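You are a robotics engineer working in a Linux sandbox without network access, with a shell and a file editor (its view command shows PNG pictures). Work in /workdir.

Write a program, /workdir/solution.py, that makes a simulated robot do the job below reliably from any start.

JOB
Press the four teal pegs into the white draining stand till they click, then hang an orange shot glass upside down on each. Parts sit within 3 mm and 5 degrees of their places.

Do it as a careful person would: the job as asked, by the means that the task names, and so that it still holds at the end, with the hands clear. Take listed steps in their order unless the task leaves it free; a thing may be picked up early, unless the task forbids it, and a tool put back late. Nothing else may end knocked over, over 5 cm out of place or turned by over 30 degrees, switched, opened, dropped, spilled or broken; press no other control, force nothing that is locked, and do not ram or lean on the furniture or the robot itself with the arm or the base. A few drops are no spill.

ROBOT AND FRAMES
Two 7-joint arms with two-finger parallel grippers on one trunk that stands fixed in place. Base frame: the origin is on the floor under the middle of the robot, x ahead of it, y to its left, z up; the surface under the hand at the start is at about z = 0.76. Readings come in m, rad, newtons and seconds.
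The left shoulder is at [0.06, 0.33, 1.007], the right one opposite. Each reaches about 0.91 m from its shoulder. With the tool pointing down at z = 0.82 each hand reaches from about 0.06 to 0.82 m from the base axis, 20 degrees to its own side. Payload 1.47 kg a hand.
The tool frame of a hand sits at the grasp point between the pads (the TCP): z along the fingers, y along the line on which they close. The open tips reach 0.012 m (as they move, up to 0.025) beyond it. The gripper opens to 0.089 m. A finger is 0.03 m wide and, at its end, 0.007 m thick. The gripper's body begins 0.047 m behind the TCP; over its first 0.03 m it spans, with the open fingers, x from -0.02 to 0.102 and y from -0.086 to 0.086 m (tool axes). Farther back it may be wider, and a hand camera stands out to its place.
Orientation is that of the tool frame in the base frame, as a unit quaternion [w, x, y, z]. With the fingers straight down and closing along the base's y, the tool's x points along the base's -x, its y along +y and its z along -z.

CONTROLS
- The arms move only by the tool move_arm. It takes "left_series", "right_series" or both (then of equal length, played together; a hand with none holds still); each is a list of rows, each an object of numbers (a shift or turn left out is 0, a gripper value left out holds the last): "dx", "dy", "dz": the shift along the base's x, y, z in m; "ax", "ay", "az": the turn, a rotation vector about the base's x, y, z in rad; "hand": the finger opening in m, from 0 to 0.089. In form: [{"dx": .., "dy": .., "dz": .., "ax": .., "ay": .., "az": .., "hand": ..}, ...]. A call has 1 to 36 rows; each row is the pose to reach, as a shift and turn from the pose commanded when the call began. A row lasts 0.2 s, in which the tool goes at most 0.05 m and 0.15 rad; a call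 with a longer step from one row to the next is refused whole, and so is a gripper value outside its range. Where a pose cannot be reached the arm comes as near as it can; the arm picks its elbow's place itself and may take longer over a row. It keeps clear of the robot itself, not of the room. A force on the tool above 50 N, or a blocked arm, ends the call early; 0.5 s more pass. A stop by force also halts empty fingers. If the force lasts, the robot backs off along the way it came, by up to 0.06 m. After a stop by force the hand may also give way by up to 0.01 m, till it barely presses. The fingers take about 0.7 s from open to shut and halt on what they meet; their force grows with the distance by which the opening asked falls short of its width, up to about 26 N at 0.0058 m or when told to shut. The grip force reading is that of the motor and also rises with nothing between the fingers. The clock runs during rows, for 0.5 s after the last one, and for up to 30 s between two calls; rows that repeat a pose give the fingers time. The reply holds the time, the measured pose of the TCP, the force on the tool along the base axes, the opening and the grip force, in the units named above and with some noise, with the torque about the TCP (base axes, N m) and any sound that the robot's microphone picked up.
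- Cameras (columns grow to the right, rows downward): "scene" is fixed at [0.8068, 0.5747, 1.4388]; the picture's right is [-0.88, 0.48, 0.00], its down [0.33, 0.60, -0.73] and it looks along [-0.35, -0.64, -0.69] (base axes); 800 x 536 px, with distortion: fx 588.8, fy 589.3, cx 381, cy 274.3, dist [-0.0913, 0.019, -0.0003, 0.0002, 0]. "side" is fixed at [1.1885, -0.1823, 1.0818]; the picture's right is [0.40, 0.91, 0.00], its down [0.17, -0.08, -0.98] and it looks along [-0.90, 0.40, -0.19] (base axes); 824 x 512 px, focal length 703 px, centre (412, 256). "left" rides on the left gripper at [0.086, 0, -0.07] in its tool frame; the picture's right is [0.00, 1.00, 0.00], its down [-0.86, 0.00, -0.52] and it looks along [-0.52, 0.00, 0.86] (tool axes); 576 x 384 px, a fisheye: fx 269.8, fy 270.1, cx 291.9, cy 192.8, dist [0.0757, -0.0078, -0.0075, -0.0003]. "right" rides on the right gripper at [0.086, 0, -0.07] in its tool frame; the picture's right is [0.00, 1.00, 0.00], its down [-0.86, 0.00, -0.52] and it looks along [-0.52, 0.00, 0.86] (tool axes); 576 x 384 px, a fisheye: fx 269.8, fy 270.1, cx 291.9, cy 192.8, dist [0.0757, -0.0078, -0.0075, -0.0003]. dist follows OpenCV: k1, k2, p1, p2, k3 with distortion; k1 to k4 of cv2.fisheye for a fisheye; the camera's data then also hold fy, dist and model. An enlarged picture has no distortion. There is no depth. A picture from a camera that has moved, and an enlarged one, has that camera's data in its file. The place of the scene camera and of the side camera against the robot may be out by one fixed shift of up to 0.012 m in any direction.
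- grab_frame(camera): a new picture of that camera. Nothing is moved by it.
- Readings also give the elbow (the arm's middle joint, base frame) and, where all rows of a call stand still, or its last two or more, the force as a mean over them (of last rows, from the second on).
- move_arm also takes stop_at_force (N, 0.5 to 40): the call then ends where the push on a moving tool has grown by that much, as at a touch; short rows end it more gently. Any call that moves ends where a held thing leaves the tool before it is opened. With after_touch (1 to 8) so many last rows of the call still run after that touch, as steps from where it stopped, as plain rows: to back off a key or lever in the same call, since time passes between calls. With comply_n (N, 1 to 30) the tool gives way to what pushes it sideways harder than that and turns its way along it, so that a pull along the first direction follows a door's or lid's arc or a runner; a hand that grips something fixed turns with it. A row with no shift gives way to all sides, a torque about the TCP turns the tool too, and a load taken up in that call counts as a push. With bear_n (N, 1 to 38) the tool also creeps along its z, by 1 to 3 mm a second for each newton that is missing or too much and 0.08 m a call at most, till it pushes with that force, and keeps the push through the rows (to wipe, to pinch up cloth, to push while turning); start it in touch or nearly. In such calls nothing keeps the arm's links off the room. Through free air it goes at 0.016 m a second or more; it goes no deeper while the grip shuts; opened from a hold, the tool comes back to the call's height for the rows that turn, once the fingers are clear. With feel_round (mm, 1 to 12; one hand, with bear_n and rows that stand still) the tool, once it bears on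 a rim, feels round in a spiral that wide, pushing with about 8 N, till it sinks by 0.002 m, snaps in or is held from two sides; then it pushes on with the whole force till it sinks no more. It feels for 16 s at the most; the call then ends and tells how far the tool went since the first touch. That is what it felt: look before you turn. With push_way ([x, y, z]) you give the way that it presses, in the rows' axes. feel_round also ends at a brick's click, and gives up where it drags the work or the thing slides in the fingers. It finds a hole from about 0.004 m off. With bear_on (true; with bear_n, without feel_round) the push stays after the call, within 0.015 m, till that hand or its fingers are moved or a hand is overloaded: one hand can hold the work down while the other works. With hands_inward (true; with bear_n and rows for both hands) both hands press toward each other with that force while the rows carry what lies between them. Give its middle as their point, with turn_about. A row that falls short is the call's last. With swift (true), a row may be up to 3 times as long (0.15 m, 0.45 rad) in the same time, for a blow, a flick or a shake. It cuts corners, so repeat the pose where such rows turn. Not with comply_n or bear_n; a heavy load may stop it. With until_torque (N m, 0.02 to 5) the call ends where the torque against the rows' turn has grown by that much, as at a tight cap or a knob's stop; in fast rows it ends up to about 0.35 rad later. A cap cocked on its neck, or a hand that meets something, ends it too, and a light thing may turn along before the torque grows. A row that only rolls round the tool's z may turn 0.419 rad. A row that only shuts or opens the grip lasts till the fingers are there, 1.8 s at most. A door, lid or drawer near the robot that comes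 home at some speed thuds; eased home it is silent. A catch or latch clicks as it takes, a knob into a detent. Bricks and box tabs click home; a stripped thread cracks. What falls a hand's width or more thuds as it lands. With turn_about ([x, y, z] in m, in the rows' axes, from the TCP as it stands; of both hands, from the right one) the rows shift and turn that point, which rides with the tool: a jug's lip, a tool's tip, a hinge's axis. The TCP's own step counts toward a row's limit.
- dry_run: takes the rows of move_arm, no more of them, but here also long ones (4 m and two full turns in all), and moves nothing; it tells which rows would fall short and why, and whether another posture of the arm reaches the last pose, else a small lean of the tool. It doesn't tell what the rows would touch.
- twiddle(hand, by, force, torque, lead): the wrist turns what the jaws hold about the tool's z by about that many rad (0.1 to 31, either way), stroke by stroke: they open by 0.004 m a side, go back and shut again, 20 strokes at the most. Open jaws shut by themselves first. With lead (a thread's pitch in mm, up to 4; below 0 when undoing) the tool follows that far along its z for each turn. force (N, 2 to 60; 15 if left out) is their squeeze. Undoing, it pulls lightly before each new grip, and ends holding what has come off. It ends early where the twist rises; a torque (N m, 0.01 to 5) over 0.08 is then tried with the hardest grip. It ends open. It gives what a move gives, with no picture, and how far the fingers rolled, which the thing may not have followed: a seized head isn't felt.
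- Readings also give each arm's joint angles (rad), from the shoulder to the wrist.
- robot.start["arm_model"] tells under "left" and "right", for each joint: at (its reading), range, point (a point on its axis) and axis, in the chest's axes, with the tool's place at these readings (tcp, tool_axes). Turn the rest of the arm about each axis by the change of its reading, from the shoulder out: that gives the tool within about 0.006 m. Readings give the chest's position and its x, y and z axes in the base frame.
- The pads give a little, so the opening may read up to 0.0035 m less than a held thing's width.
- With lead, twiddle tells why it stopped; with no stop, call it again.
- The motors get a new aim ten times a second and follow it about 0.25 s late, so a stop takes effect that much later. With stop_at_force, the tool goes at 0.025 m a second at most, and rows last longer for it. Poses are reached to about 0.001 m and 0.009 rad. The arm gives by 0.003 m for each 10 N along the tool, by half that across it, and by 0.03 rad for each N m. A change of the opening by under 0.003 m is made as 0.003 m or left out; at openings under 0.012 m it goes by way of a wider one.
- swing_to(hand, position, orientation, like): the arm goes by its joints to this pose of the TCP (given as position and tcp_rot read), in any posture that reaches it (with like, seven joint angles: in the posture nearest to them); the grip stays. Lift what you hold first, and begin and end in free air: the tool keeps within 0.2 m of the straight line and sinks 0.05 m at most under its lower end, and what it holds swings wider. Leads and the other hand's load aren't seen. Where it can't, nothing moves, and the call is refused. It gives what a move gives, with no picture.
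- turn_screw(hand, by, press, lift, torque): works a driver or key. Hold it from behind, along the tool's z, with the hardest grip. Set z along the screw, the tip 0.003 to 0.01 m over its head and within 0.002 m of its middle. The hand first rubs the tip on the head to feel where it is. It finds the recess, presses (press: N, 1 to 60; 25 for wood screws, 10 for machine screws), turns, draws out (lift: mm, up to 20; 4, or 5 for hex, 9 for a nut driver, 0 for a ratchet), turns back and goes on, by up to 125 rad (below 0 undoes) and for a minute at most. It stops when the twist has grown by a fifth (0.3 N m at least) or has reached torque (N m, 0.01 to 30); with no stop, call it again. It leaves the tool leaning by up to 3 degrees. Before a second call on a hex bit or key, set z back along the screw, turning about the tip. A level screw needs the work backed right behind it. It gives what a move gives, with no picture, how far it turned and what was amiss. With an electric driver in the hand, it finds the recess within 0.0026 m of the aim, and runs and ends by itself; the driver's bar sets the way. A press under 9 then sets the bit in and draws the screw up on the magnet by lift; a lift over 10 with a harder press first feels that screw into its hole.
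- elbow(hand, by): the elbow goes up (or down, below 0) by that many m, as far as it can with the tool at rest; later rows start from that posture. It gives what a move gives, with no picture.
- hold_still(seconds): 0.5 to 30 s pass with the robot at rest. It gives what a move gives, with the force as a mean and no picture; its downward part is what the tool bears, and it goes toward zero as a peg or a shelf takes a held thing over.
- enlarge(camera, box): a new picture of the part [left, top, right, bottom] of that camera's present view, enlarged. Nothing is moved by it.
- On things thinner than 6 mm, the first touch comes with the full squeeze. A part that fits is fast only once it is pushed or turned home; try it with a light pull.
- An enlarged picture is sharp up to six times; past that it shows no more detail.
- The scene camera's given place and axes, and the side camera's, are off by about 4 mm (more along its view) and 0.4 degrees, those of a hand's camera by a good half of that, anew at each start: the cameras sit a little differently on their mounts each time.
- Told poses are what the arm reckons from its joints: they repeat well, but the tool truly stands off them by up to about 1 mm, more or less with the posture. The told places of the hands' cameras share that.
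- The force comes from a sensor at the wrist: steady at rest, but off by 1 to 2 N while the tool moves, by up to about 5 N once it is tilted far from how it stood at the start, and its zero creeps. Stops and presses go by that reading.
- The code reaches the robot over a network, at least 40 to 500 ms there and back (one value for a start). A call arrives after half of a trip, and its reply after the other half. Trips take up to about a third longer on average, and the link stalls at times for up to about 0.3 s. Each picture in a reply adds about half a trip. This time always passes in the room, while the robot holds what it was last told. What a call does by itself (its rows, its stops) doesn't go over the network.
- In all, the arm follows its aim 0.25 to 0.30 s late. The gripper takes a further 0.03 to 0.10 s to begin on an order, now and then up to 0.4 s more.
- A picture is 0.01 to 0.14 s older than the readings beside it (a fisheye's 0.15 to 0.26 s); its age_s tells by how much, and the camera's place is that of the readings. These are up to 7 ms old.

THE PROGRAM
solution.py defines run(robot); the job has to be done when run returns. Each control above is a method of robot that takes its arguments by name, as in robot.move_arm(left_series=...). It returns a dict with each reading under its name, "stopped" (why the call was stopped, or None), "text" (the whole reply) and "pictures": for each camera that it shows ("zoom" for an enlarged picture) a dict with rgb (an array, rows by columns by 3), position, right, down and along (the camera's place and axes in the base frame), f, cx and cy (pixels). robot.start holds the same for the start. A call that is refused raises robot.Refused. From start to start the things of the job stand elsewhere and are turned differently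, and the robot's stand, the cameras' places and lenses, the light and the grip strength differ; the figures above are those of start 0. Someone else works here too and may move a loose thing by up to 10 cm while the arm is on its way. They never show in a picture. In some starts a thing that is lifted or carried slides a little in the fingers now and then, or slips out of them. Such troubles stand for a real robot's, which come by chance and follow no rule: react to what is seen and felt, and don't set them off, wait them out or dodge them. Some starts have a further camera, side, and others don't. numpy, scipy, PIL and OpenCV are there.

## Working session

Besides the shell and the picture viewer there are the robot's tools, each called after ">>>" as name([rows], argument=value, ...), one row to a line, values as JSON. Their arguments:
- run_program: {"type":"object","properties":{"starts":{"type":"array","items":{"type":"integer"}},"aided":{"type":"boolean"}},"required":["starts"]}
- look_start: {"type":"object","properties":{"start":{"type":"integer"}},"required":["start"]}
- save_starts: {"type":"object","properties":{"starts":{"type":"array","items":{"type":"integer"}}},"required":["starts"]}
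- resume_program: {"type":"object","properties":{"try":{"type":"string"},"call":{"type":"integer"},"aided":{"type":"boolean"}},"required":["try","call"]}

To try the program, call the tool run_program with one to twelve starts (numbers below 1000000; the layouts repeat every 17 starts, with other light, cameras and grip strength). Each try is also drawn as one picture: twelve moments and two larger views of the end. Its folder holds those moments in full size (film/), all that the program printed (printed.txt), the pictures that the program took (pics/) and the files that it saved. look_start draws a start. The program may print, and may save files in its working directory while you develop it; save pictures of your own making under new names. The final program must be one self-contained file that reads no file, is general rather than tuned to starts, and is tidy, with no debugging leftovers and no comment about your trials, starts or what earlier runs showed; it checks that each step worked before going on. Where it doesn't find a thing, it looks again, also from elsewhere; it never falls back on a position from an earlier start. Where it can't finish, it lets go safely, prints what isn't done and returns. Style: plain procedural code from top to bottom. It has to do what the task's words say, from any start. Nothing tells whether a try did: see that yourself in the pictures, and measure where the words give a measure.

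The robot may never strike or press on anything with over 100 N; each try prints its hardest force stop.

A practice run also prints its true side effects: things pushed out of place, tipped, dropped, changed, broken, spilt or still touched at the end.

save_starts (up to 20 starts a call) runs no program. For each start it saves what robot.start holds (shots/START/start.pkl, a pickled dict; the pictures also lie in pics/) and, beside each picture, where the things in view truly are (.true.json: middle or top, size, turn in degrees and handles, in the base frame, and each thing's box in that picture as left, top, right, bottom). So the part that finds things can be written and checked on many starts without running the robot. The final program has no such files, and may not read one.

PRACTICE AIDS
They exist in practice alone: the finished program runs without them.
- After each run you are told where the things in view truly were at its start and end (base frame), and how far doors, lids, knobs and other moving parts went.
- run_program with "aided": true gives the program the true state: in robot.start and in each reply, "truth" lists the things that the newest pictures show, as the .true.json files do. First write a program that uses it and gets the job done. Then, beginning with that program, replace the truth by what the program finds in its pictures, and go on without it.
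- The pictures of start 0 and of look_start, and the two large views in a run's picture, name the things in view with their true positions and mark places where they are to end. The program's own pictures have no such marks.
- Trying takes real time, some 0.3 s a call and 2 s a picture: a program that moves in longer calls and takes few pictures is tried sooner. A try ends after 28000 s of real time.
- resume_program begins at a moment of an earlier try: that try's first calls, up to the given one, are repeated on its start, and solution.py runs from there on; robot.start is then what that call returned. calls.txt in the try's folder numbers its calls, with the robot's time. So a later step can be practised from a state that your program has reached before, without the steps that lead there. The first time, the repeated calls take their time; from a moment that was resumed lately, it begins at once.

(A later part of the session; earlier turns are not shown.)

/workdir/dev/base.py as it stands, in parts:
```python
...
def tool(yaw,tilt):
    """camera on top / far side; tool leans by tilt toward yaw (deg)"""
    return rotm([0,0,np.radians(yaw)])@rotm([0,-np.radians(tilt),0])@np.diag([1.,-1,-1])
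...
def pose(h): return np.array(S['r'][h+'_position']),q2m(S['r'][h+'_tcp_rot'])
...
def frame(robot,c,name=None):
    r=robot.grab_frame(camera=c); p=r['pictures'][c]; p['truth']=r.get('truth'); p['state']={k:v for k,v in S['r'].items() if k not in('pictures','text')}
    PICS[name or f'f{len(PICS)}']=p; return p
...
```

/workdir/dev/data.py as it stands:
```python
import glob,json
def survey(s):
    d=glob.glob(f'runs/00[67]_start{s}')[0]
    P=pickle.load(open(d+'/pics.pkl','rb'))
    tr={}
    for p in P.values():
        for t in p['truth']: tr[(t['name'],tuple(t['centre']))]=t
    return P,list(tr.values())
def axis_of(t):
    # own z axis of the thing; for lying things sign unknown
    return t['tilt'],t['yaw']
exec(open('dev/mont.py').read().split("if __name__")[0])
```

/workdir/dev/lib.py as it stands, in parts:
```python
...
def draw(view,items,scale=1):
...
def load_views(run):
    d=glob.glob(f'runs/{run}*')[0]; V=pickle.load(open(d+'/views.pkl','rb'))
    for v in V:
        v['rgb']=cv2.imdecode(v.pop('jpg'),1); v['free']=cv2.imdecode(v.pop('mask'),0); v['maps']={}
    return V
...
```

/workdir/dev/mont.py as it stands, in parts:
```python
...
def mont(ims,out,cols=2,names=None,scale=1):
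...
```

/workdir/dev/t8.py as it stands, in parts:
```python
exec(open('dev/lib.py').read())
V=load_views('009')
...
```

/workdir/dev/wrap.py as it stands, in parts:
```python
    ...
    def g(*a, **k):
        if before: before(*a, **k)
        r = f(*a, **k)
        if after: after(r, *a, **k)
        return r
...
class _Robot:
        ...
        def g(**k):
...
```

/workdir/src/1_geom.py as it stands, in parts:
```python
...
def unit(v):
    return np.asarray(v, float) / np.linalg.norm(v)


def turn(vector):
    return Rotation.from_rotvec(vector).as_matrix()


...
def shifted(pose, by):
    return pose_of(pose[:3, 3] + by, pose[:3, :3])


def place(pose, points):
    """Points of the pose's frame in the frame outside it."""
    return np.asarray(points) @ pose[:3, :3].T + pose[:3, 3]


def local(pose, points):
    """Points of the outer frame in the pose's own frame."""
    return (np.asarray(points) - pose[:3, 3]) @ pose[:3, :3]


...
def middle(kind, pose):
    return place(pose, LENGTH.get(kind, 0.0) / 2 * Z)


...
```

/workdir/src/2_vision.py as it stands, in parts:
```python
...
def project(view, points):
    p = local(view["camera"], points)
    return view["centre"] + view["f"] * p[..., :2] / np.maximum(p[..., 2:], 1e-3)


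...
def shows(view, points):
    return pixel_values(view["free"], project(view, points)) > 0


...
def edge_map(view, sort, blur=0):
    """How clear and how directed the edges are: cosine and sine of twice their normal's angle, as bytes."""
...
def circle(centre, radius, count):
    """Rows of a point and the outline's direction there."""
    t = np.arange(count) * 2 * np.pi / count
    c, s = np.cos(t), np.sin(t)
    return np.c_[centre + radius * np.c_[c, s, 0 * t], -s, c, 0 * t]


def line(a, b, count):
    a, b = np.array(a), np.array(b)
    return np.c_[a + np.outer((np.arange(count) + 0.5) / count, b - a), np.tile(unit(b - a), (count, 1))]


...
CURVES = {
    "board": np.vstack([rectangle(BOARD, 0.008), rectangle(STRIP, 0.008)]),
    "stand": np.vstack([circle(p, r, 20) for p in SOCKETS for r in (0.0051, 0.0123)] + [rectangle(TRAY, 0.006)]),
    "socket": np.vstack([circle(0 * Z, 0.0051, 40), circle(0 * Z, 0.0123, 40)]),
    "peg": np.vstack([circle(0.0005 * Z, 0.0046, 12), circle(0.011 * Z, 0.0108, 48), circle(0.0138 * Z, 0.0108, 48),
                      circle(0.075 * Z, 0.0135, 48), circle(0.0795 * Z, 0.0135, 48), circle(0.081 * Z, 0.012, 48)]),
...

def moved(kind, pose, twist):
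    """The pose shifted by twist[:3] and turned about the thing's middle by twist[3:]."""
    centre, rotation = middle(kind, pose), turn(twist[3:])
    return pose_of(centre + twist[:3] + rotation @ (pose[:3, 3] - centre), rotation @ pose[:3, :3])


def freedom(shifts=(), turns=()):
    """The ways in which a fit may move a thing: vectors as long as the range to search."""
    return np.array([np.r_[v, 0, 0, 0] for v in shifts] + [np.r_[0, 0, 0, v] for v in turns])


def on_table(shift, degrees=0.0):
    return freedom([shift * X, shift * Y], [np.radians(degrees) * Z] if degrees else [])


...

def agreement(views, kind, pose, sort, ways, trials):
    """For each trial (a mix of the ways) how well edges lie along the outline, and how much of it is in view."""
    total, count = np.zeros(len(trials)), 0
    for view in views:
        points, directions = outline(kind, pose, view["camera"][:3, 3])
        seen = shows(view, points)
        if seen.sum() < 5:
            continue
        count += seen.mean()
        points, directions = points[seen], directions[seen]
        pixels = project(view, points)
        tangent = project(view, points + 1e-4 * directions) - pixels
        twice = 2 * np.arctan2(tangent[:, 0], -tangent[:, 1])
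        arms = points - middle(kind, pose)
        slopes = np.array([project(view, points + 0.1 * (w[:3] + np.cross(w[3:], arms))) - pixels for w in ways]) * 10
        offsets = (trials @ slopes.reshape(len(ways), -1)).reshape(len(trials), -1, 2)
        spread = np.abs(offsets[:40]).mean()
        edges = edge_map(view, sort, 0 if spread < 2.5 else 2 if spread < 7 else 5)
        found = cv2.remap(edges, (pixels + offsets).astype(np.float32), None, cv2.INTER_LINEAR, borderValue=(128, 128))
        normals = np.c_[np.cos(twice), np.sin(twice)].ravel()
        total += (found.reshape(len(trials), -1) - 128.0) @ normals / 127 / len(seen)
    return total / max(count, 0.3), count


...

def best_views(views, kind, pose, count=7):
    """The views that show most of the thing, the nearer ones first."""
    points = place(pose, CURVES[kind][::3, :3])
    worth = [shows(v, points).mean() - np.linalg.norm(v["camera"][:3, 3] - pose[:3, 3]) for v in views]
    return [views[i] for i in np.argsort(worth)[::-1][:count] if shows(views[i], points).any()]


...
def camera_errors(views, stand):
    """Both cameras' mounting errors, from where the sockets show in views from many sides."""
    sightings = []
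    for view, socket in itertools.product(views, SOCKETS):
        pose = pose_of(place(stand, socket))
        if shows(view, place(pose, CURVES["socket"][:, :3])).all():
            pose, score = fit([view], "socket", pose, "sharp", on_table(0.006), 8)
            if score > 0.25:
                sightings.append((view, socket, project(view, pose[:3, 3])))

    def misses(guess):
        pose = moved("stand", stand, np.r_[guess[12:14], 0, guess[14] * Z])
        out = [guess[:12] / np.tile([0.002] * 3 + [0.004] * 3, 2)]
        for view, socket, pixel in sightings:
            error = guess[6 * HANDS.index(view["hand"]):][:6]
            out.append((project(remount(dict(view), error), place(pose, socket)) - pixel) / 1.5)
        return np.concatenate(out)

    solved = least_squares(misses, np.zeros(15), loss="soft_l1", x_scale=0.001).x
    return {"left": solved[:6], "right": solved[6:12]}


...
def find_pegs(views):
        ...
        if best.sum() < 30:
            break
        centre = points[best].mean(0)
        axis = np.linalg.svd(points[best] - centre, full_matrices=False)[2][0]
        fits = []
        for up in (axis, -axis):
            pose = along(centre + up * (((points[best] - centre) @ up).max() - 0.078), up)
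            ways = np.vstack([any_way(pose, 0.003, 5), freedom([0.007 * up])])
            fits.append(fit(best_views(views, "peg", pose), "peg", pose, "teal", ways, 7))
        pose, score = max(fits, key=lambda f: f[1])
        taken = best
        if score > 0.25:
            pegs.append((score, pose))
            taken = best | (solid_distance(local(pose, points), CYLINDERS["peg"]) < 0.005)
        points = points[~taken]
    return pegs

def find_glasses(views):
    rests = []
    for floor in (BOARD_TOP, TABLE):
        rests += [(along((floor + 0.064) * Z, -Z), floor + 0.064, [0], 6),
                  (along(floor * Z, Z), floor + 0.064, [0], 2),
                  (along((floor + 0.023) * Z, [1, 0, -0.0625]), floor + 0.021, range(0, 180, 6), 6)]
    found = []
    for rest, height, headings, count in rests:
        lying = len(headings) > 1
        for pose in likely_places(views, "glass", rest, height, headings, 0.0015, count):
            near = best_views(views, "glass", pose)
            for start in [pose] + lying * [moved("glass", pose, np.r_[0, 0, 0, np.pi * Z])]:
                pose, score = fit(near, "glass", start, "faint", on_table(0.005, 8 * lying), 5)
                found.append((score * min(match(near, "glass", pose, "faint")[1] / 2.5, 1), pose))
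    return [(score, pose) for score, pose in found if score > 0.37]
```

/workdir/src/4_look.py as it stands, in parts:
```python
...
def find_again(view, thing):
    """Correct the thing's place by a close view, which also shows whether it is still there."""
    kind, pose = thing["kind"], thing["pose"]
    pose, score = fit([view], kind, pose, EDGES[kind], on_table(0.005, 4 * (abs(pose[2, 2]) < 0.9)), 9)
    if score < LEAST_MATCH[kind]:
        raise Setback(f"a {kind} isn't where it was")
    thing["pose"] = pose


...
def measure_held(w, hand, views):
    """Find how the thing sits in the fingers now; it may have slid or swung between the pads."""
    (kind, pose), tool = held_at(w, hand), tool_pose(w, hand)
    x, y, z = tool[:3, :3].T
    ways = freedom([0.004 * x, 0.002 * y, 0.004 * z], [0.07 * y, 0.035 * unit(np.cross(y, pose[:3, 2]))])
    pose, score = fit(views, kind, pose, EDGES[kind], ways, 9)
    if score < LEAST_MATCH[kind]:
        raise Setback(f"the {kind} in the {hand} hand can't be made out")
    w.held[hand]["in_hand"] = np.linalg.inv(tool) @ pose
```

View /workdir/view/m.png

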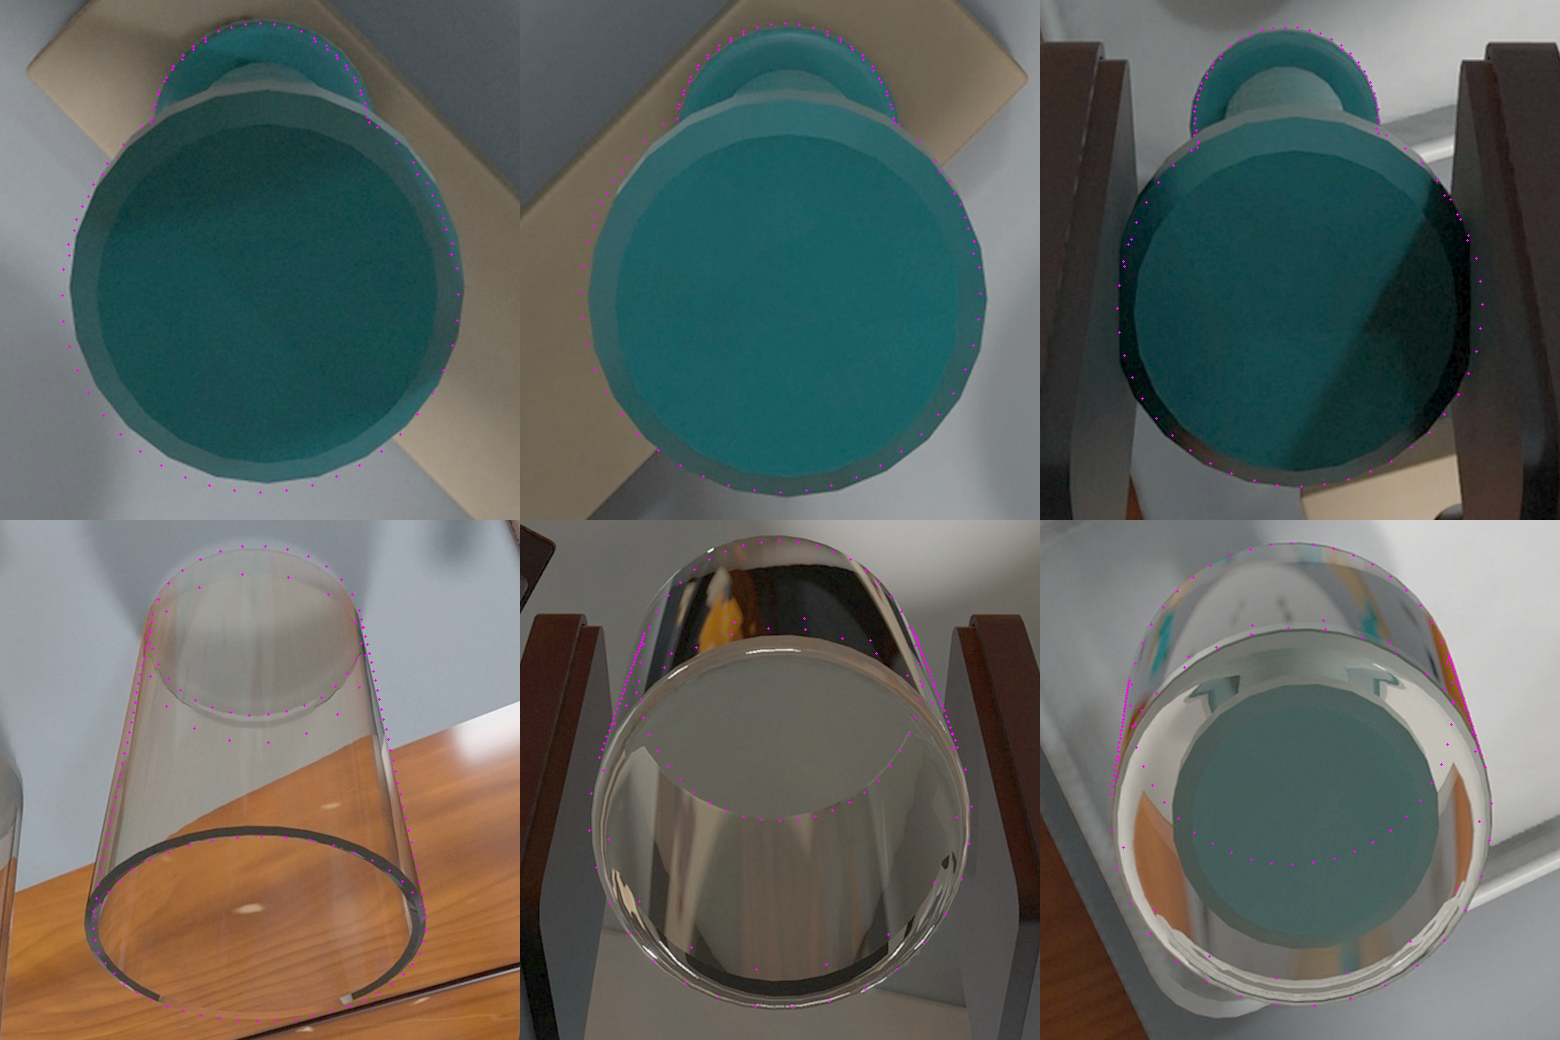

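```bash
cd /workdir && cat > dev/t9.py <<'E'
exec(open('dev/lib.py').read())
V=load_views('009')
def rzmap(v,pose,R,Zs,half=None):
    E=edge_map(v,'sharp').astype(np.float32)-128
    out=np.zeros((len(Zs),len(R)))
    for i,z in enumerate(Zs):
        for j,r in enumerate(R):
            c=circle(z*Z,r,96); p=place(pose,c[:,:3]); d=c[:,3:]@pose[:3,:3].T
            px=project(v,p); t=project(v,p+1e-4*d)-px; tw=2*np.arctan2(t[:,0],-t[:,1])
            f=cv2.remap(E,px[None].astype(np.float32),None,cv2.INTER_LINEAR)[0]
            out[i,j]=(f[:,0]*np.cos(tw)+f[:,1]*np.sin(tw)).mean()/127
    return out
# free fit of single circles in each view, height fixed: radius and centre
def circ(v,c0,z,r0):
    E=edge_map(v,'sharp').astype(np.float32)-128; best=(-1,)
    rng=np.random.default_rng(0); x=np.array([0,0,r0])
    for k in range(7):
        T=x+rng.uniform(-1,1,(400,3))*[0.001,0.001,0.0005]*0.6**k; T[0]=x
        c=circle(0*Z,1.0,96); p=np.r_[c0,z]+T[:,None,2:]*c[:,:3]+np.c_[T[:,:2],0*T[:,0]][:,None]
        px=project(v,p); t=project(v,p+1e-4*c[:,3:])-px; tw=2*np.arctan2(t[...,0],-t[...,1])
        f=cv2.remap(E,px.astype(np.float32),None,cv2.INTER_LINEAR); s=(f[...,0]*np.cos(tw)+f[...,1]*np.sin(tw)).mean(1)/127
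        x=T[s.argmax()]
    return (x*1000).round(2),round(float(s.max()),2)
for v in V:
    for f in v.get('fits',[]):
        if f[0]=='again' and f[1]=='peg':
            z0=0.771 if f[3][2,3]<0.775 else 0.7785
            print(v['n'],v['hand'],'dist %.3f'%(v['camera'][2,3]-z0-0.081),circ(v,f[3][:2,3],z0+0.081,0.0115),circ(v,f[3][:2,3],z0+0.079,0.0134))
        if f[0]=='again' and f[1]=='glass':
            if f[3][2,2]<0: print(v['n'],'glass dist %.3f'%(v['camera'][2,3]-0.833),circ(v,f[3][:2,3],0.833,0.023),circ(v,f[3][:2,3],0.833,0.0213),circ(v,f[3][:2,3],0.769,0.019))
            else: print(v['n'],'hung dist %.3f'%(v['camera'][2,3]-0.867),circ(v,f[3][:2,3],0.867,0.019),circ(v,f[3][:2,3],0.867,0.0178),circ(v,f[3][:2,3],0.803,0.023))
E
python3 dev/t9.py | sed 's/array//g'
```

```text
30 right dist 0.201 (([ 0.02, -0.  , 11.45]), 0.64) (([ 0.  , -0.02, 13.41]), 0.97)
31 right dist 0.146 (([ 0.01, -0.05, 11.43]), 0.79) (([ 0.02, -0.04, 13.42]), 0.97)
34 right dist 0.154 (([ 0.01,  0.01, 11.46]), 0.8) (([ 0.02, -0.  , 13.46]), 0.98)
35 left dist 0.199 (([-0.18,  0.12, 11.48]), 0.55) (([-0.13,  0.11, 13.45]), 0.96)
36 left dist 0.145 (([-0.1 ,  0.06, 11.44]), 0.7) (([-0.11,  0.07, 13.43]), 0.94)
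39 left dist 0.152 (([-0.12,  0.04, 11.55]), 0.77) (([-0.09,  0.04, 13.53]), 0.97)
40 left dist 0.199 (([-0.18,  0.14, 11.46]), 0.53) (([-0.15,  0.13, 13.46]), 0.97)
41 left dist 0.144 (([-0.13,  0.07, 11.48]), 0.73) (([-0.15,  0.09, 13.48]), 0.96)
44 left dist 0.152 (([-0.12,  0.03, 11.55]), 0.73) (([-0.08,  0.  , 13.53]), 0.97)
45 right dist 0.201 (([ 0.02, -0.06, 11.44]), 0.63) (([ 0.01, -0.06, 13.41]), 0.97)
46 right dist 0.146 (([-0.06, -0.04, 11.42]), 0.75) (([-0.07, -0.04, 13.41]), 0.97)
49 right dist 0.155 (([ 0.05, -0.03, 11.48]), 0.74) (([ 0.04, -0.03, 13.47]), 0.98)
50 glass dist 0.128 (([ 1.15, -0.63, 22.73]), 0.95) (([ 1.06, -0.69, 21.08]), 0.96) (([-0.64,  0.62, 19.3 ]), 0.59)
51 glass dist 0.073 (([ 1.03, -0.82, 22.82]), 0.89) (([ 1.3 , -0.86, 20.95]), 0.83) (([-0.87,  0.39, 19.22]), 0.65)
57 left dist 0.189 (([-0.68, -0.89, 12.48]), 0.87) (([ 0.06,  0.02, 13.38]), 0.97)
58 hung dist 0.155 (([ 0.06, -0.08, 18.38]), 0.94) (([ 0.05, -0.09, 18.38]), 0.94) (([-1.01,  0.17, 23.34]), 0.51)
59 glass dist 0.126 (([ 0.46,  0.65, 22.86]), 0.95) (([ 0.61,  0.49, 21.12]), 0.95) (([-1.06, -0.76, 19.34]), 0.55)
60 glass dist 0.071 (([ 0.58,  0.55, 22.9 ]), 0.89) (([ 0.74,  0.57, 21.08]), 0.89) (([-0.85, -1.19, 19.28]), 0.62)
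66 right dist 0.188 (([ 0.19,  0.07, 11.42]), 0.79) (([ 0.15,  0.04, 13.32]), 0.96)
67 hung dist 0.158 (([ 1.37,  0.77, 18.61]), 0.87) (([ 0.99,  0.68, 16.94]), 0.96) (([ 0.66,  0.81, 23.48]), 0.66)
68 glass dist 0.126 (([ 0.92,  0.3 , 22.85]), 0.96) (([ 0.85,  0.3 , 21.07]), 0.97) (([-0.38, -0.6 , 19.02]), 0.66)
69 glass dist 0.072 (([ 0.88,  0.53, 23.02]), 0.81) (([ 1.12,  0.66, 21.21]), 0.8) (([-0.37, -0.26, 19.15]), 0.69)
75 right dist 0.179 (([ 0.07, -0.05, 11.4 ]), 0.88) (([-0.02, -0.06, 13.27]), 0.96)
76 hung dist 0.153 (([-0.01, -0.02, 18.31]), 0.94) (([-0.01, -0.02, 18.32]), 0.94) (([-1.15, -0.28, 23.24]), 0.52)
77 glass dist 0.128 (([ 1.  , -0.87, 22.72]), 0.95) (([ 0.96, -0.83, 21.14]), 0.97) (([-0.33,  0.81, 19.33]), 0.55)
78 glass dist 0.073 (([ 0.93, -0.96, 22.63]), 0.91) (([ 1.23, -1.07, 20.85]), 0.9) (([-0.94,  0.83, 19.14]), 0.66)
84 left dist 0.184 (([-0.75, -0.81, 12.46]), 0.9) (([-0.04,  0.07, 13.37]), 0.97)
85 hung dist 0.155 (([ 0.21,  0.07, 18.4 ]), 0.94) (([ 0.22,  0.08, 18.4 ]), 0.94) (([-0.71,  0.47, 23.32]), 0.48)
```

```bash
cd /workdir && python3 - <<'E'
p='/workdir/src/2_vision.py'; s=open(p).read()
a=s.index('    "peg": np.vstack([circle(0.0005'); b=s.index('def moved(')
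s=s[:a]+'''    "peg": np.vstack([circle(z * Z, r, n) for z, r, n in [(0.0005, 0.0046, 12), (0.011, 0.0108, 48), (0.0135, 0.0108, 48),
                                                          (0.014, 0.007, 24), (0.075, 0.0134, 36), (0.079, 0.0134, 48),
                                                          (0.081, 0.01145, 36)]]),
    "glass": np.vstack([circle(z * Z, r, n) for z, r, n in [(0.0003, 0.02285, 36), (0.0003, 0.0211, 28),
                                                            (0.0628, 0.0185, 40), (0.064, 0.017, 20)]]),
}
FLANKS = {"peg": [(0.001, 0.0047, 0.011, 0.0047, 4), (0.014, 0.007, 0.07, 0.007, 20)],
          "glass": [(0.0, 0.0228, 0.063, 0.0186, 28)]}
PEG_PROFILE = np.array([(0.0, 0.0047), (0.0109, 0.0047), (0.011, 0.0108), (0.0135, 0.0108), (0.0136, 0.007),
                        (0.07, 0.007), (0.075, 0.0134), (0.079, 0.0134), (0.081, 0.01145)])


def outline(kind, pose, eye, silhouette=False):
    """Points and directions of the thing's edges as seen from the eye, in the base frame."""
    eye = local(pose, eye)
    rows = [CURVES[kind]]
    for s0, r0, s1, r1, count in FLANKS.get(kind, ()):
        cosine = (r0 + (r1 - r0) / (s1 - s0) * (eye[2] - s0)) / (np.hypot(eye[0], eye[1]) + 1e-9)
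        for sign in (-1, 1) if abs(cosine) < 1 else ():
            out = turn((np.arctan2(eye[1], eye[0]) + sign * np.arccos(cosine)) * Z) @ X
            count = int(count * sign * sign * min(1.0, 0.3 + np.hypot(eye[0], eye[1]) / np.linalg.norm(eye))) if sign < 0 else count
            rows.append(line(r0 * out + s0 * Z, r1 * out + s1 * Z, count))
    rows = np.vstack(rows)
    if kind == "peg":
        sight = eye - rows[:, :3]
        sight /= np.linalg.norm(sight, axis=1, keepdims=True)
        p = rows[:, None, :3] + np.arange(-0.085 * silhouette, 0.085, 0.001)[:, None] * sight[:, None]
        radius = np.interp(p[..., 2], *PEG_PROFILE.T, left=0, right=0)
        rows = rows[(np.hypot(p[..., 0], p[..., 1]) > radius - 0.0002).all(1)]
    return place(pose, rows[:, :3]), rows[:, 3:] @ pose[:3, :3].T


'''+s[b:]
s=s.replace('''            count = int(count * sign * sign * min(1.0, 0.3 + np.hypot(eye[0], eye[1]) / np.linalg.norm(eye))) if sign < 0 else count
            rows.append(line(r0 * out + s0 * Z, r1 * out + s1 * Z, count))''','''            rows.append(line(r0 * out + s0 * Z, r1 * out + s1 * Z, 1 + int(count * np.hypot(*unit(eye)[:2]))))''')
a=s.index('def agreement('); b=s.index('def best_views(')
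s=s[:a]+'''def traces(views, kind, pose, sort, ways):
    """For each view: the outline's pixels, its normals, how each way moves the pixels, and one pixel's share of it."""
    found = []
    for view in views:
        points, directions = outline(kind, pose, view["camera"][:3, 3], sort == "teal")
        seen = shows(view, points)
        if seen.sum() >= 5:
            points, directions = points[seen], directions[seen]
            pixels, arms = project(view, points), points - middle(kind, pose)
            du, dv = (project(view, points + 1e-4 * directions) - pixels).T
            slopes = [10 * (project(view, points + 0.1 * (way[:3] + np.cross(way[3:], arms))) - pixels) for way in ways]
            found.append((view, pixels, np.arctan2(du, -dv), np.array(slopes), 1 / len(seen)))
    return found


def agreement(found, sort, trials, blur=0):
    """For each trial (a mix of the ways) how well edges lie along the outline, and in how many views' worth it lies."""
    total, count = np.zeros(len(trials)), 0
    for view, pixels, normals, slopes, share in found:
        spots = (pixels + np.tensordot(trials, slopes, 1)).astype(np.float32)
        edges = cv2.remap(edge_map(view, sort, blur), spots, None, cv2.INTER_LINEAR, borderValue=(128, 128))
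        total += (edges.reshape(len(trials), -1) - 128.0) @ np.c_[np.cos(2 * normals), np.sin(2 * normals)].ravel() * share / 127
        count += len(pixels) * share
    return total / max(count, 0.3), count


def match(views, kind, pose, sort):
    """How well the thing at this pose agrees with the views (up to 1), and in how many views' worth it lies."""
    score, count = agreement(traces(views, kind, pose, sort, on_table(0.001)), sort, np.zeros((1, 2)))
    return score[0], count


def fit(views, kind, pose, sort, ways, trust=0.005, seed=0):
    """Move the thing in the given ways till its outline lies on the edges; gives the pose and its match.

    The search narrows from round to round, last in the ways that change the pictures least. Going a whole way
    has to gain `trust` in the match.
    """
    random, gone, reach = np.random.default_rng(seed), np.zeros(len(ways)), np.inf
    while reach > 0.3 and (found := traces(views, kind, pose, sort, ways)):
        across = np.hstack([slopes[..., 0] * np.cos(normals) + slopes[..., 1] * np.sin(normals)
                            for _, _, normals, slopes, _ in found])
        mixes, effects, _ = np.linalg.svd(across / np.sqrt(across.shape[1]), full_matrices=False)
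        reach = min(0.6 * reach, effects[0])
        draws = random.uniform(-1, 1, (30 * len(ways) ** 2, len(effects)))
        draws[0] = 0
        trials = draws * np.minimum(1, reach / (effects + 1e-9)) @ mixes.T
        score = agreement(found, sort, trials, 0 if reach < 4 else 2 if reach < 11 else 5)[0]
        best = np.argsort(trust * ((gone + trials) ** 2).sum(1) - score)[:len(ways)]
        step = trials[best[np.abs(draws[best] - draws[best[0]]).max(1) < 0.6]].mean(0)
        pose, gone = moved(kind, pose, step @ ways), gone + step
    return pose, match(views, kind, pose, sort)[0]


'''+s[b:]
s=s.replace('"sharp", on_table(0.006), 8)','"sharp", on_table(0.006))').replace('"teal", ways, 7)','"teal", ways)').replace('on_table(0.005, 8 * lying), 5)','on_table(0.005, 8 * lying))')
open(p,'w').write(s)
p='/workdir/src/4_look.py'; s=open(p).read()
s=s.replace(' < 0.9)), 9)',' < 0.9)))').replace('ways, 9)','ways, 0.03)')
open(p,'w').write(s)
E
cat > dev/t10.py <<'E'
exec(open('dev/lib.py').read())
NAME={"peg":"teal peg","glass":"orange shot glass"}
def tru(v,kind,pose):
    L=[t for t in v['truth'] if t['name']==NAME[kind]]; m=middle(kind,pose)
    return np.array(min(L,key=lambda t:np.linalg.norm(m-t['centre']))['centre'])
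V=load_views(sys.argv[1]); skip=set()
for v in V:
    for f in v.get('fits',[]):
        tag,kind,p0,p1,sc=f
        if tag!='held' or v['n'] in skip: continue
        vs=[v]
        if v['n']+1<len(V) and V[v['n']+1]['hand']!=v['hand'] and any(np.allclose(g[3],p1) for g in V[v['n']+1].get('fits',[])): vs.append(V[v['n']+1]); skip.add(v['n']+1)
        c=tru(v,kind,p1); tool=v['tool']; x,y,z=tool[:3,:3].T
        p0=shifted(p0,c-middle(kind,p0))
        ways=freedom([0.004*x,0.002*y,0.004*z],[0.07*y,0.035*unit(np.cross(y,p0[:3,2]))])
        out=''
        for sort in(['sharp','faint'] ):
            R=[fit(vs,kind,p0,sort,ways,0.005,seed) for seed in range(4)]
            out+=' | '+' '.join('%.2f'%s for p,s in R)+' d '+' '.join('%.1f'%(1000*(middle(kind,p)-c)@unit(c-v['camera'][:3,3])) for p,s in R)
            p=max(R,key=lambda r:r[1])[0]; out+=' '+str(((middle(kind,p)-c)@tool[:3,:3]*1000).round(1))
        print([u['n'] for u in vs],kind[0],out)
E
time python3 dev/t10.py 009
```

```text
[32] p  | 0.82 0.81 0.82 0.82 d -0.2 -0.1 -0.1 -0.1 [0.2 0.8 0.1] | 0.83 0.83 0.83 0.83 d -0.0 0.3 -0.0 0.2 [0.2 0.8 0.1]
[33] p  | 0.84 0.84 0.84 0.84 d -0.2 -0.1 0.1 -0.2 [ 0.2  0.3 -0.1] | 0.83 0.84 0.84 0.84 d 0.0 0.1 0.2 -0.1 [0.2 0.2 0.1]
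[37] p  | 0.87 0.87 0.87 0.87 d -0.7 -0.6 -0.7 -0.7 [-0.   0.6 -0.9] | 0.87 0.89 0.89 0.88 d -0.5 -0.5 -0.7 -0.7 [ 0.   0.5 -0.9]
[38] p  | 0.89 0.89 0.89 0.89 d -0.7 -0.7 -0.8 -0.8 [ 0.3 -0.2 -0.8] | 0.88 0.88 0.88 0.88 d -0.6 -0.4 -0.4 -0.4 [ 0.2 -0.2 -0.6]
[42] p  | 0.88 0.88 0.88 0.88 d -0.7 -0.6 -0.6 -0.7 [-0.3  0.3 -1.2] | 0.90 0.90 0.90 0.90 d -0.6 -0.6 -0.6 -0.6 [-0.4  0.3 -1.2]
[43] p  | 0.86 0.86 0.86 0.86 d -0.6 -0.9 -0.7 -0.6 [-0.3  0.  -1.5] | 0.84 0.87 0.83 0.83 d -0.6 -0.5 -0.3 -0.3 [-0.6  0.1 -1.2]
[47] p  | 0.83 0.83 0.83 0.83 d -0.2 -0.2 -0.2 -0.3 [0.6 0.1 0.3] | 0.84 0.84 0.83 0.83 d -0.1 -0.1 0.1 0.1 [0.6 0.1 0.4]
[48] p  | 0.85 0.85 0.84 0.85 d -0.6 -0.6 -0.4 -0.6 [ 0.4 -0.5 -0.5] | 0.82 0.82 0.82 0.82 d -0.3 -0.4 -0.2 -0.4 [ 0.4 -0.5 -0.2]
[52] g  | 0.66 0.66 0.66 0.66 d 6.4 6.3 6.3 6.3 [-5.2 -1.2  4.1] | 0.67 0.67 0.68 0.67 d 6.7 6.7 6.6 6.7 [-5.4 -1.2  4.2]
[53] g  | 0.70 0.70 0.70 0.70 d -0.9 -0.8 -0.6 -0.8 [ 0.8  1.2 -0.5] | 0.70 0.70 0.70 0.70 d -0.9 -1.1 -0.8 -0.8 [ 0.9  1.3 -0.7]
[54, 55] g  | 0.59 0.61 0.59 0.59 d -0.6 -0.5 -0.5 -0.7 [ 0.7  0.6 -0. ] | 0.64 0.64 0.64 0.64 d -0.4 -0.4 -0.4 -0.2 [ 0.2  0.3 -0.3]
[56] g  | 0.61 0.61 0.61 0.61 d -0.3 -0.2 -0.1 -0.2 [-0.   0.2 -0.4] | 0.63 0.63 0.63 0.63 d -0.1 0.0 -0.1 -0.1 [-0.1  0.2 -0.3]
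[57] g  | 0.62 0.62 0.62 0.62 d 0.5 0.5 0.4 0.3 [-0.6 -0.3  0.1] | 0.60 0.60 0.60 0.60 d 0.5 0.7 0.5 0.4 [-0.7 -0.3  0.1]
[61] g  | 0.65 0.65 0.65 0.66 d 5.7 5.7 5.6 5.1 [-5.  -0.   2.5] | 0.66 0.66 0.66 0.65 d 5.9 6.0 5.8 5.7 [-5.7  0.1  2.8]
[62] g  | 0.62 0.60 0.62 0.62 d -1.0 -0.7 -1.0 -0.9 [-0.1  0.7 -1.3] | 0.63 0.61 0.63 0.63 d -0.7 -0.5 -0.7 -0.8 [-0.3  0.8 -1.2]
[63, 64] g  | 0.53 0.54 0.54 0.54 d -1.8 -1.7 -2.1 -1.8 [ 0.6 -0.4 -1.7] | 0.61 0.61 0.61 0.61 d -1.6 -1.6 -1.5 -1.6 [ 0.5 -1.2 -1.7]
[65] g  | 0.42 0.42 0.41 0.42 d -0.0 0.3 0.3 0.5 [0.2 0.  0.7] | 0.51 0.50 0.50 0.51 d 0.1 0.2 0.4 0.2 [0.3 0.  0.7]
[66] g  | 0.56 0.56 0.56 0.56 d -1.2 -1.1 -1.1 -1.1 [ 1.2 -0.2 -0.5] | 0.56 0.56 0.56 0.56 d -0.6 -0.7 -0.6 -0.6 [ 0.7 -0.4 -0.2]
[70] g  | 0.61 0.61 0.58 0.58 d 9.7 9.4 5.4 5.2 [-7.4 -0.3  6.1] | 0.61 0.61 0.61 0.59 d 9.4 9.3 9.4 8.0 [-7.4 -0.3  6.2]
[71] g  | 0.65 0.65 0.65 0.65 d -0.7 -0.7 -0.6 -0.6 [-0.3 -0.3 -1.1] | 0.64 0.64 0.64 0.64 d -1.2 -1.0 -1.0 -1.2 [ 0.1 -0.3 -1.5]
[72, 73] g  | 0.58 0.59 0.59 0.58 d -2.5 -3.1 -1.3 -2.5 [ 0.3  0.5 -1.4] | 0.63 0.63 0.63 0.63 d -3.0 -2.9 -2.9 -3.0 [ 0.9  0.8 -3.1]
[74] g  | 0.48 0.48 0.48 0.48 d 0.8 0.8 0.8 0.9 [-0.2 -0.9  1.2] | 0.53 0.53 0.53 0.53 d 0.7 0.8 0.7 0.8 [-0.  -0.9  1. ]
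[75] g  | 0.62 0.62 0.62 0.62 d 2.7 2.8 2.8 2.8 [-1.3  0.2  2.6] | 0.62 0.62 0.63 0.61 d 0.9 0.9 0.8 1.0 [-0.3  0.2  0.8]
[79] g  | 0.64 0.63 0.64 0.64 d 2.5 5.8 2.5 7.7 [-6.7 -0.5  4.6] | 0.65 0.65 0.65 0.64 d 8.2 6.3 7.6 8.0 [-5.4 -0.2  3.8]
[80] g  | 0.63 0.61 0.64 0.64 d -0.1 4.8 -0.4 -0.4 [0.9 0.6 0.2] | 0.65 0.65 0.65 0.65 d -0.2 -0.1 -0.0 0.0 [0.4 0.5 0.2]
[81, 82] g  | 0.58 0.58 0.58 0.58 d -0.4 -0.4 -0.4 -0.4 [-0.4 -0.8 -0.8] | 0.62 0.62 0.62 0.62 d -0.4 -0.4 -0.4 -0.4 [-0.4 -0.7 -0.7]
[83] g  | 0.65 0.65 0.65 0.65 d -0.2 -0.2 -0.1 -0.2 [ 0.  -0.9 -0.3] | 0.68 0.69 0.68 0.68 d -0.5 -0.5 -0.4 -0.4 [ 0.1 -0.9 -0.6]
[84] g  | 0.65 0.65 0.65 0.65 d 1.7 1.8 1.7 1.7 [-1.4  0.1  1. ] | 0.63 0.63 0.63 0.63 d 1.8 2.4 1.8 1.8 [-1.3  0.2  1.2]
real	0m6.434s
user	0m7.164s
sys	0m0.545s
```

```bash
cd /workdir && cat > dev/show.py <<'E'
exec(open('dev/lib.py').read())
V=load_views(sys.argv[1]); ims=[]; names=[]
for n in map(int,sys.argv[3:]):
    v=V[n]; it=[]
    for f in v.get('fits',[]): it+=[(f[1],f[2],(0,255,0)),(f[1],f[3],(255,0,255))]
    v['rgb']=(255*(v['rgb']/255.)**0.7).astype(np.uint8)
    im=draw(v,it); e=cv2.Canny(v['free']*255,50,100)>0; im[e]=(255,255,0)
    ims.append(im); names.append(str(n))
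mont(ims,'view/m.png',int(sys.argv[2]),names,0.8)
E
python3 dev/show.py 009 3 52 70 53 54 55 65
```

```text
(no output)
```

View /workdir/view/m.png

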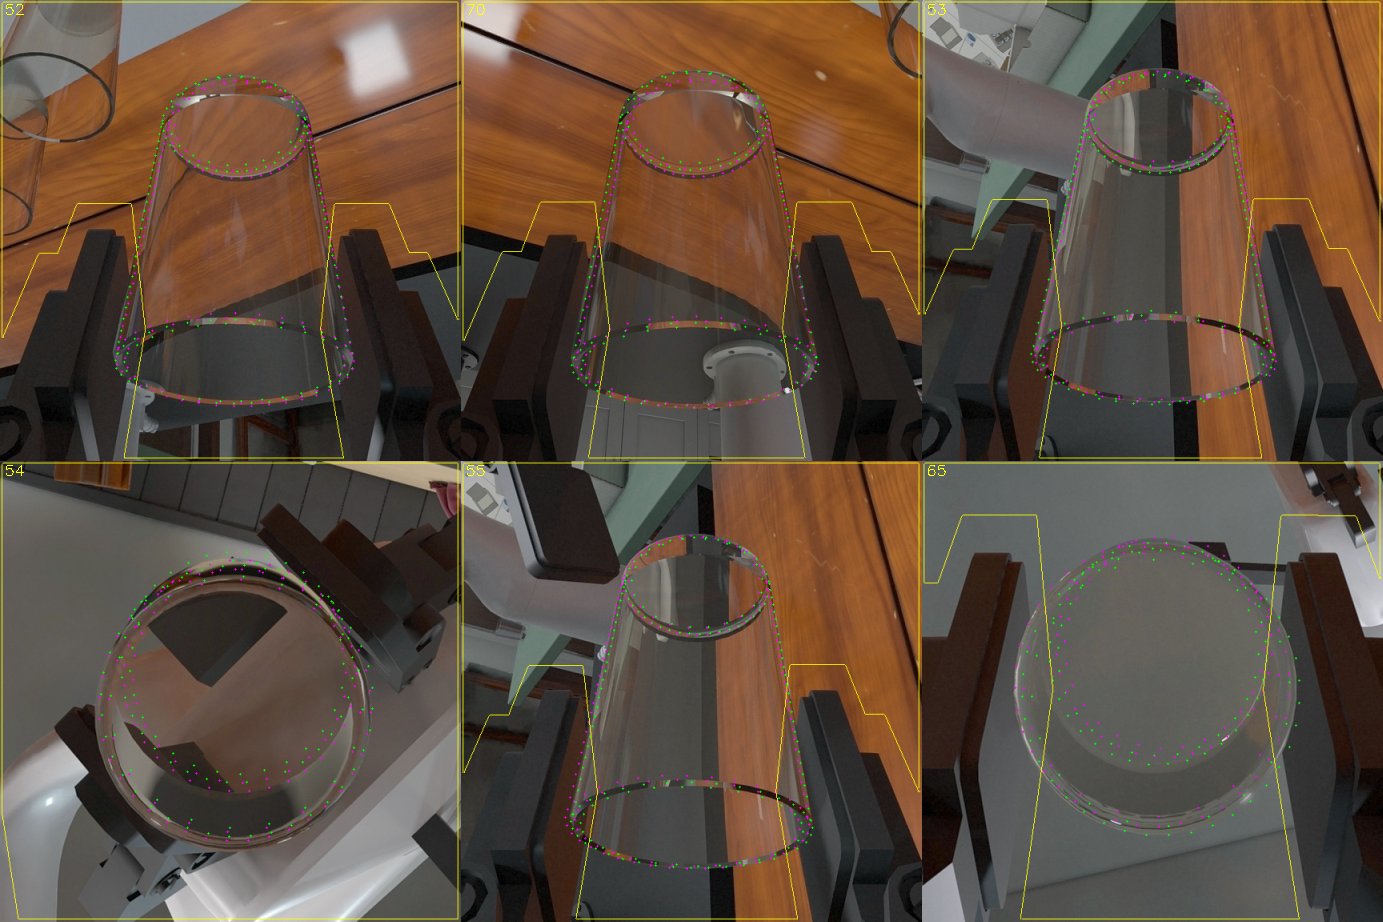

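```bash
cd /workdir && cat > dev/t11.py <<'E'
exec(open('dev/lib.py').read())
NAME={"peg":"teal peg","glass":"orange shot glass"}
def tru(v,kind,pose):
    L=[t for t in v['truth'] if t['name']==NAME[kind]]; m=middle(kind,pose)
    return np.array(min(L,key=lambda t:np.linalg.norm(m-t['centre']))['centre'])
V=load_views(sys.argv[1]); C=[]; skip=set()
for v in V:
    for f in v.get('fits',[]):
        tag,kind,p0,p1,sc=f
        if kind!='glass' or v['n'] in skip: continue
        vs=[v]
        if v['n']+1<len(V) and V[v['n']+1]['hand']!=v['hand'] and any(np.allclose(g[3],p1) for g in V[v['n']+1].get('fits',[])): vs.append(V[v['n']+1]); skip.add(v['n']+1)
        c=tru(v,kind,p1); x,y,z=v['tool'][:3,:3].T
        p0=shifted(p0,c-middle(kind,p0))
        ways=freedom([0.004*x,0.002*y,0.004*z],[0.07*y,0.035*unit(np.cross(y,p0[:3,2]))]) if tag=='held' else on_table(0.005)
        C.append((tag,vs,p0,ways,c,local(p0,v['camera'][:3,3])[2]>0.03))
def cs(L): return np.vstack([circle(z*Z,r,n) for z,r,n in L])
rim=[(0.0003,0.02285,36),(0.0003,0.0211,28)]
var={'a':rim+[(0.0628,0.0185,40),(0.064,0.017,20)],
 'b':rim+[(0.0628,0.0185,30),(0.0565,0.0172,30)],
 'c':rim+[(0.0628,0.0185,30),(0.0555,0.0172,30)],
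 'd':rim+[(0.0628,0.0185,40),(0.064,0.017,20),(0.056,0.0172,24)],
 'e':rim+[(0.0628,0.0185,40),(0.064,0.017,20),(0.056,0.0172,24),(0.056,0.019,16)]}
for mask in(1,0):
  if not mask:
    for v in V: v['free'][3:-3,3:-3]=1; v['maps']={}
  for name,L in var.items():
    CURVES['glass']=cs(L); out={}
    for tag,vs,p0,ways,c,base in C:
        p,s=fit(vs,'glass',p0,'faint',ways,0.01)
        out.setdefault((tag,len(vs),'base' if base else 'mouth'),[]).append((s,1000*np.linalg.norm(middle('glass',p)-c)))
    print(mask,name,' | '.join('%s%d%s %.2f %.1f/%.1f'%(k[0][0],k[1],k[2][0],np.mean(x,0)[0],np.mean(x,0)[1],np.max(x,0)[1]) for k,x in sorted(out.items())))
E
time python3 dev/t11.py 009
```

```text
1 a a1b 0.67 0.7/1.1 | a1m 0.74 0.8/1.7 | h1b 0.60 1.0/1.8 | h1m 0.64 3.1/6.3 | h2b 0.63 0.8/1.1 | h2m 0.62 1.8/2.1
1 b a1b 0.59 0.9/1.2 | a1m 0.73 0.9/2.0 | h1b 0.54 3.0/8.1 | h1m 0.59 1.0/1.9 | h2b 0.55 1.3/1.4 | h2m 0.55 1.9/2.7
1 c a1b 0.59 0.7/1.2 | a1m 0.72 0.8/1.6 | h1b 0.53 2.1/4.6 | h1m 0.53 1.0/1.5 | h2b 0.54 1.1/1.1 | h2m 0.53 2.1/2.3
1 d a1b 0.64 0.8/1.2 | a1m 0.67 0.9/1.8 | h1b 0.56 1.6/3.9 | h1m 0.55 1.7/5.9 | h2b 0.57 1.1/1.1 | h2m 0.56 2.2/2.4
1 e a1b 0.64 0.8/1.2 | a1m 0.64 0.9/1.8 | h1b 0.56 1.5/2.9 | h1m 0.52 1.1/1.7 | h2b 0.57 0.8/1.1 | h2m 0.55 2.2/2.4
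0 a a1b 0.67 0.7/1.1 | a1m 0.74 0.8/1.7 | h1b 0.64 1.0/1.3 | h1m 0.63 2.4/6.1 | h2b 0.63 0.7/0.9 | h2m 0.60 1.4/1.6
0 b a1b 0.59 0.9/1.2 | a1m 0.73 0.9/2.0 | h1b 0.56 1.7/7.7 | h1m 0.59 0.9/1.5 | h2b 0.55 0.9/1.2 | h2m 0.56 1.3/1.5
0 c a1b 0.59 0.7/1.2 | a1m 0.72 0.8/1.6 | h1b 0.57 2.5/8.6 | h1m 0.55 0.9/1.2 | h2b 0.54 0.8/1.0 | h2m 0.53 1.4/1.5
0 d a1b 0.64 0.8/1.2 | a1m 0.67 0.9/1.8 | h1b 0.60 1.2/2.7 | h1m 0.56 1.8/6.0 | h2b 0.57 0.7/0.9 | h2m 0.56 1.5/1.5
0 e a1b 0.64 0.8/1.2 | a1m 0.64 0.9/1.8 | h1b 0.60 1.1/1.6 | h1m 0.53 0.9/1.2 | h2b 0.57 0.8/0.9 | h2m 0.55 1.6/1.7
real	0m6.954s
user	0m11.258s
sys	0m0.332s
```

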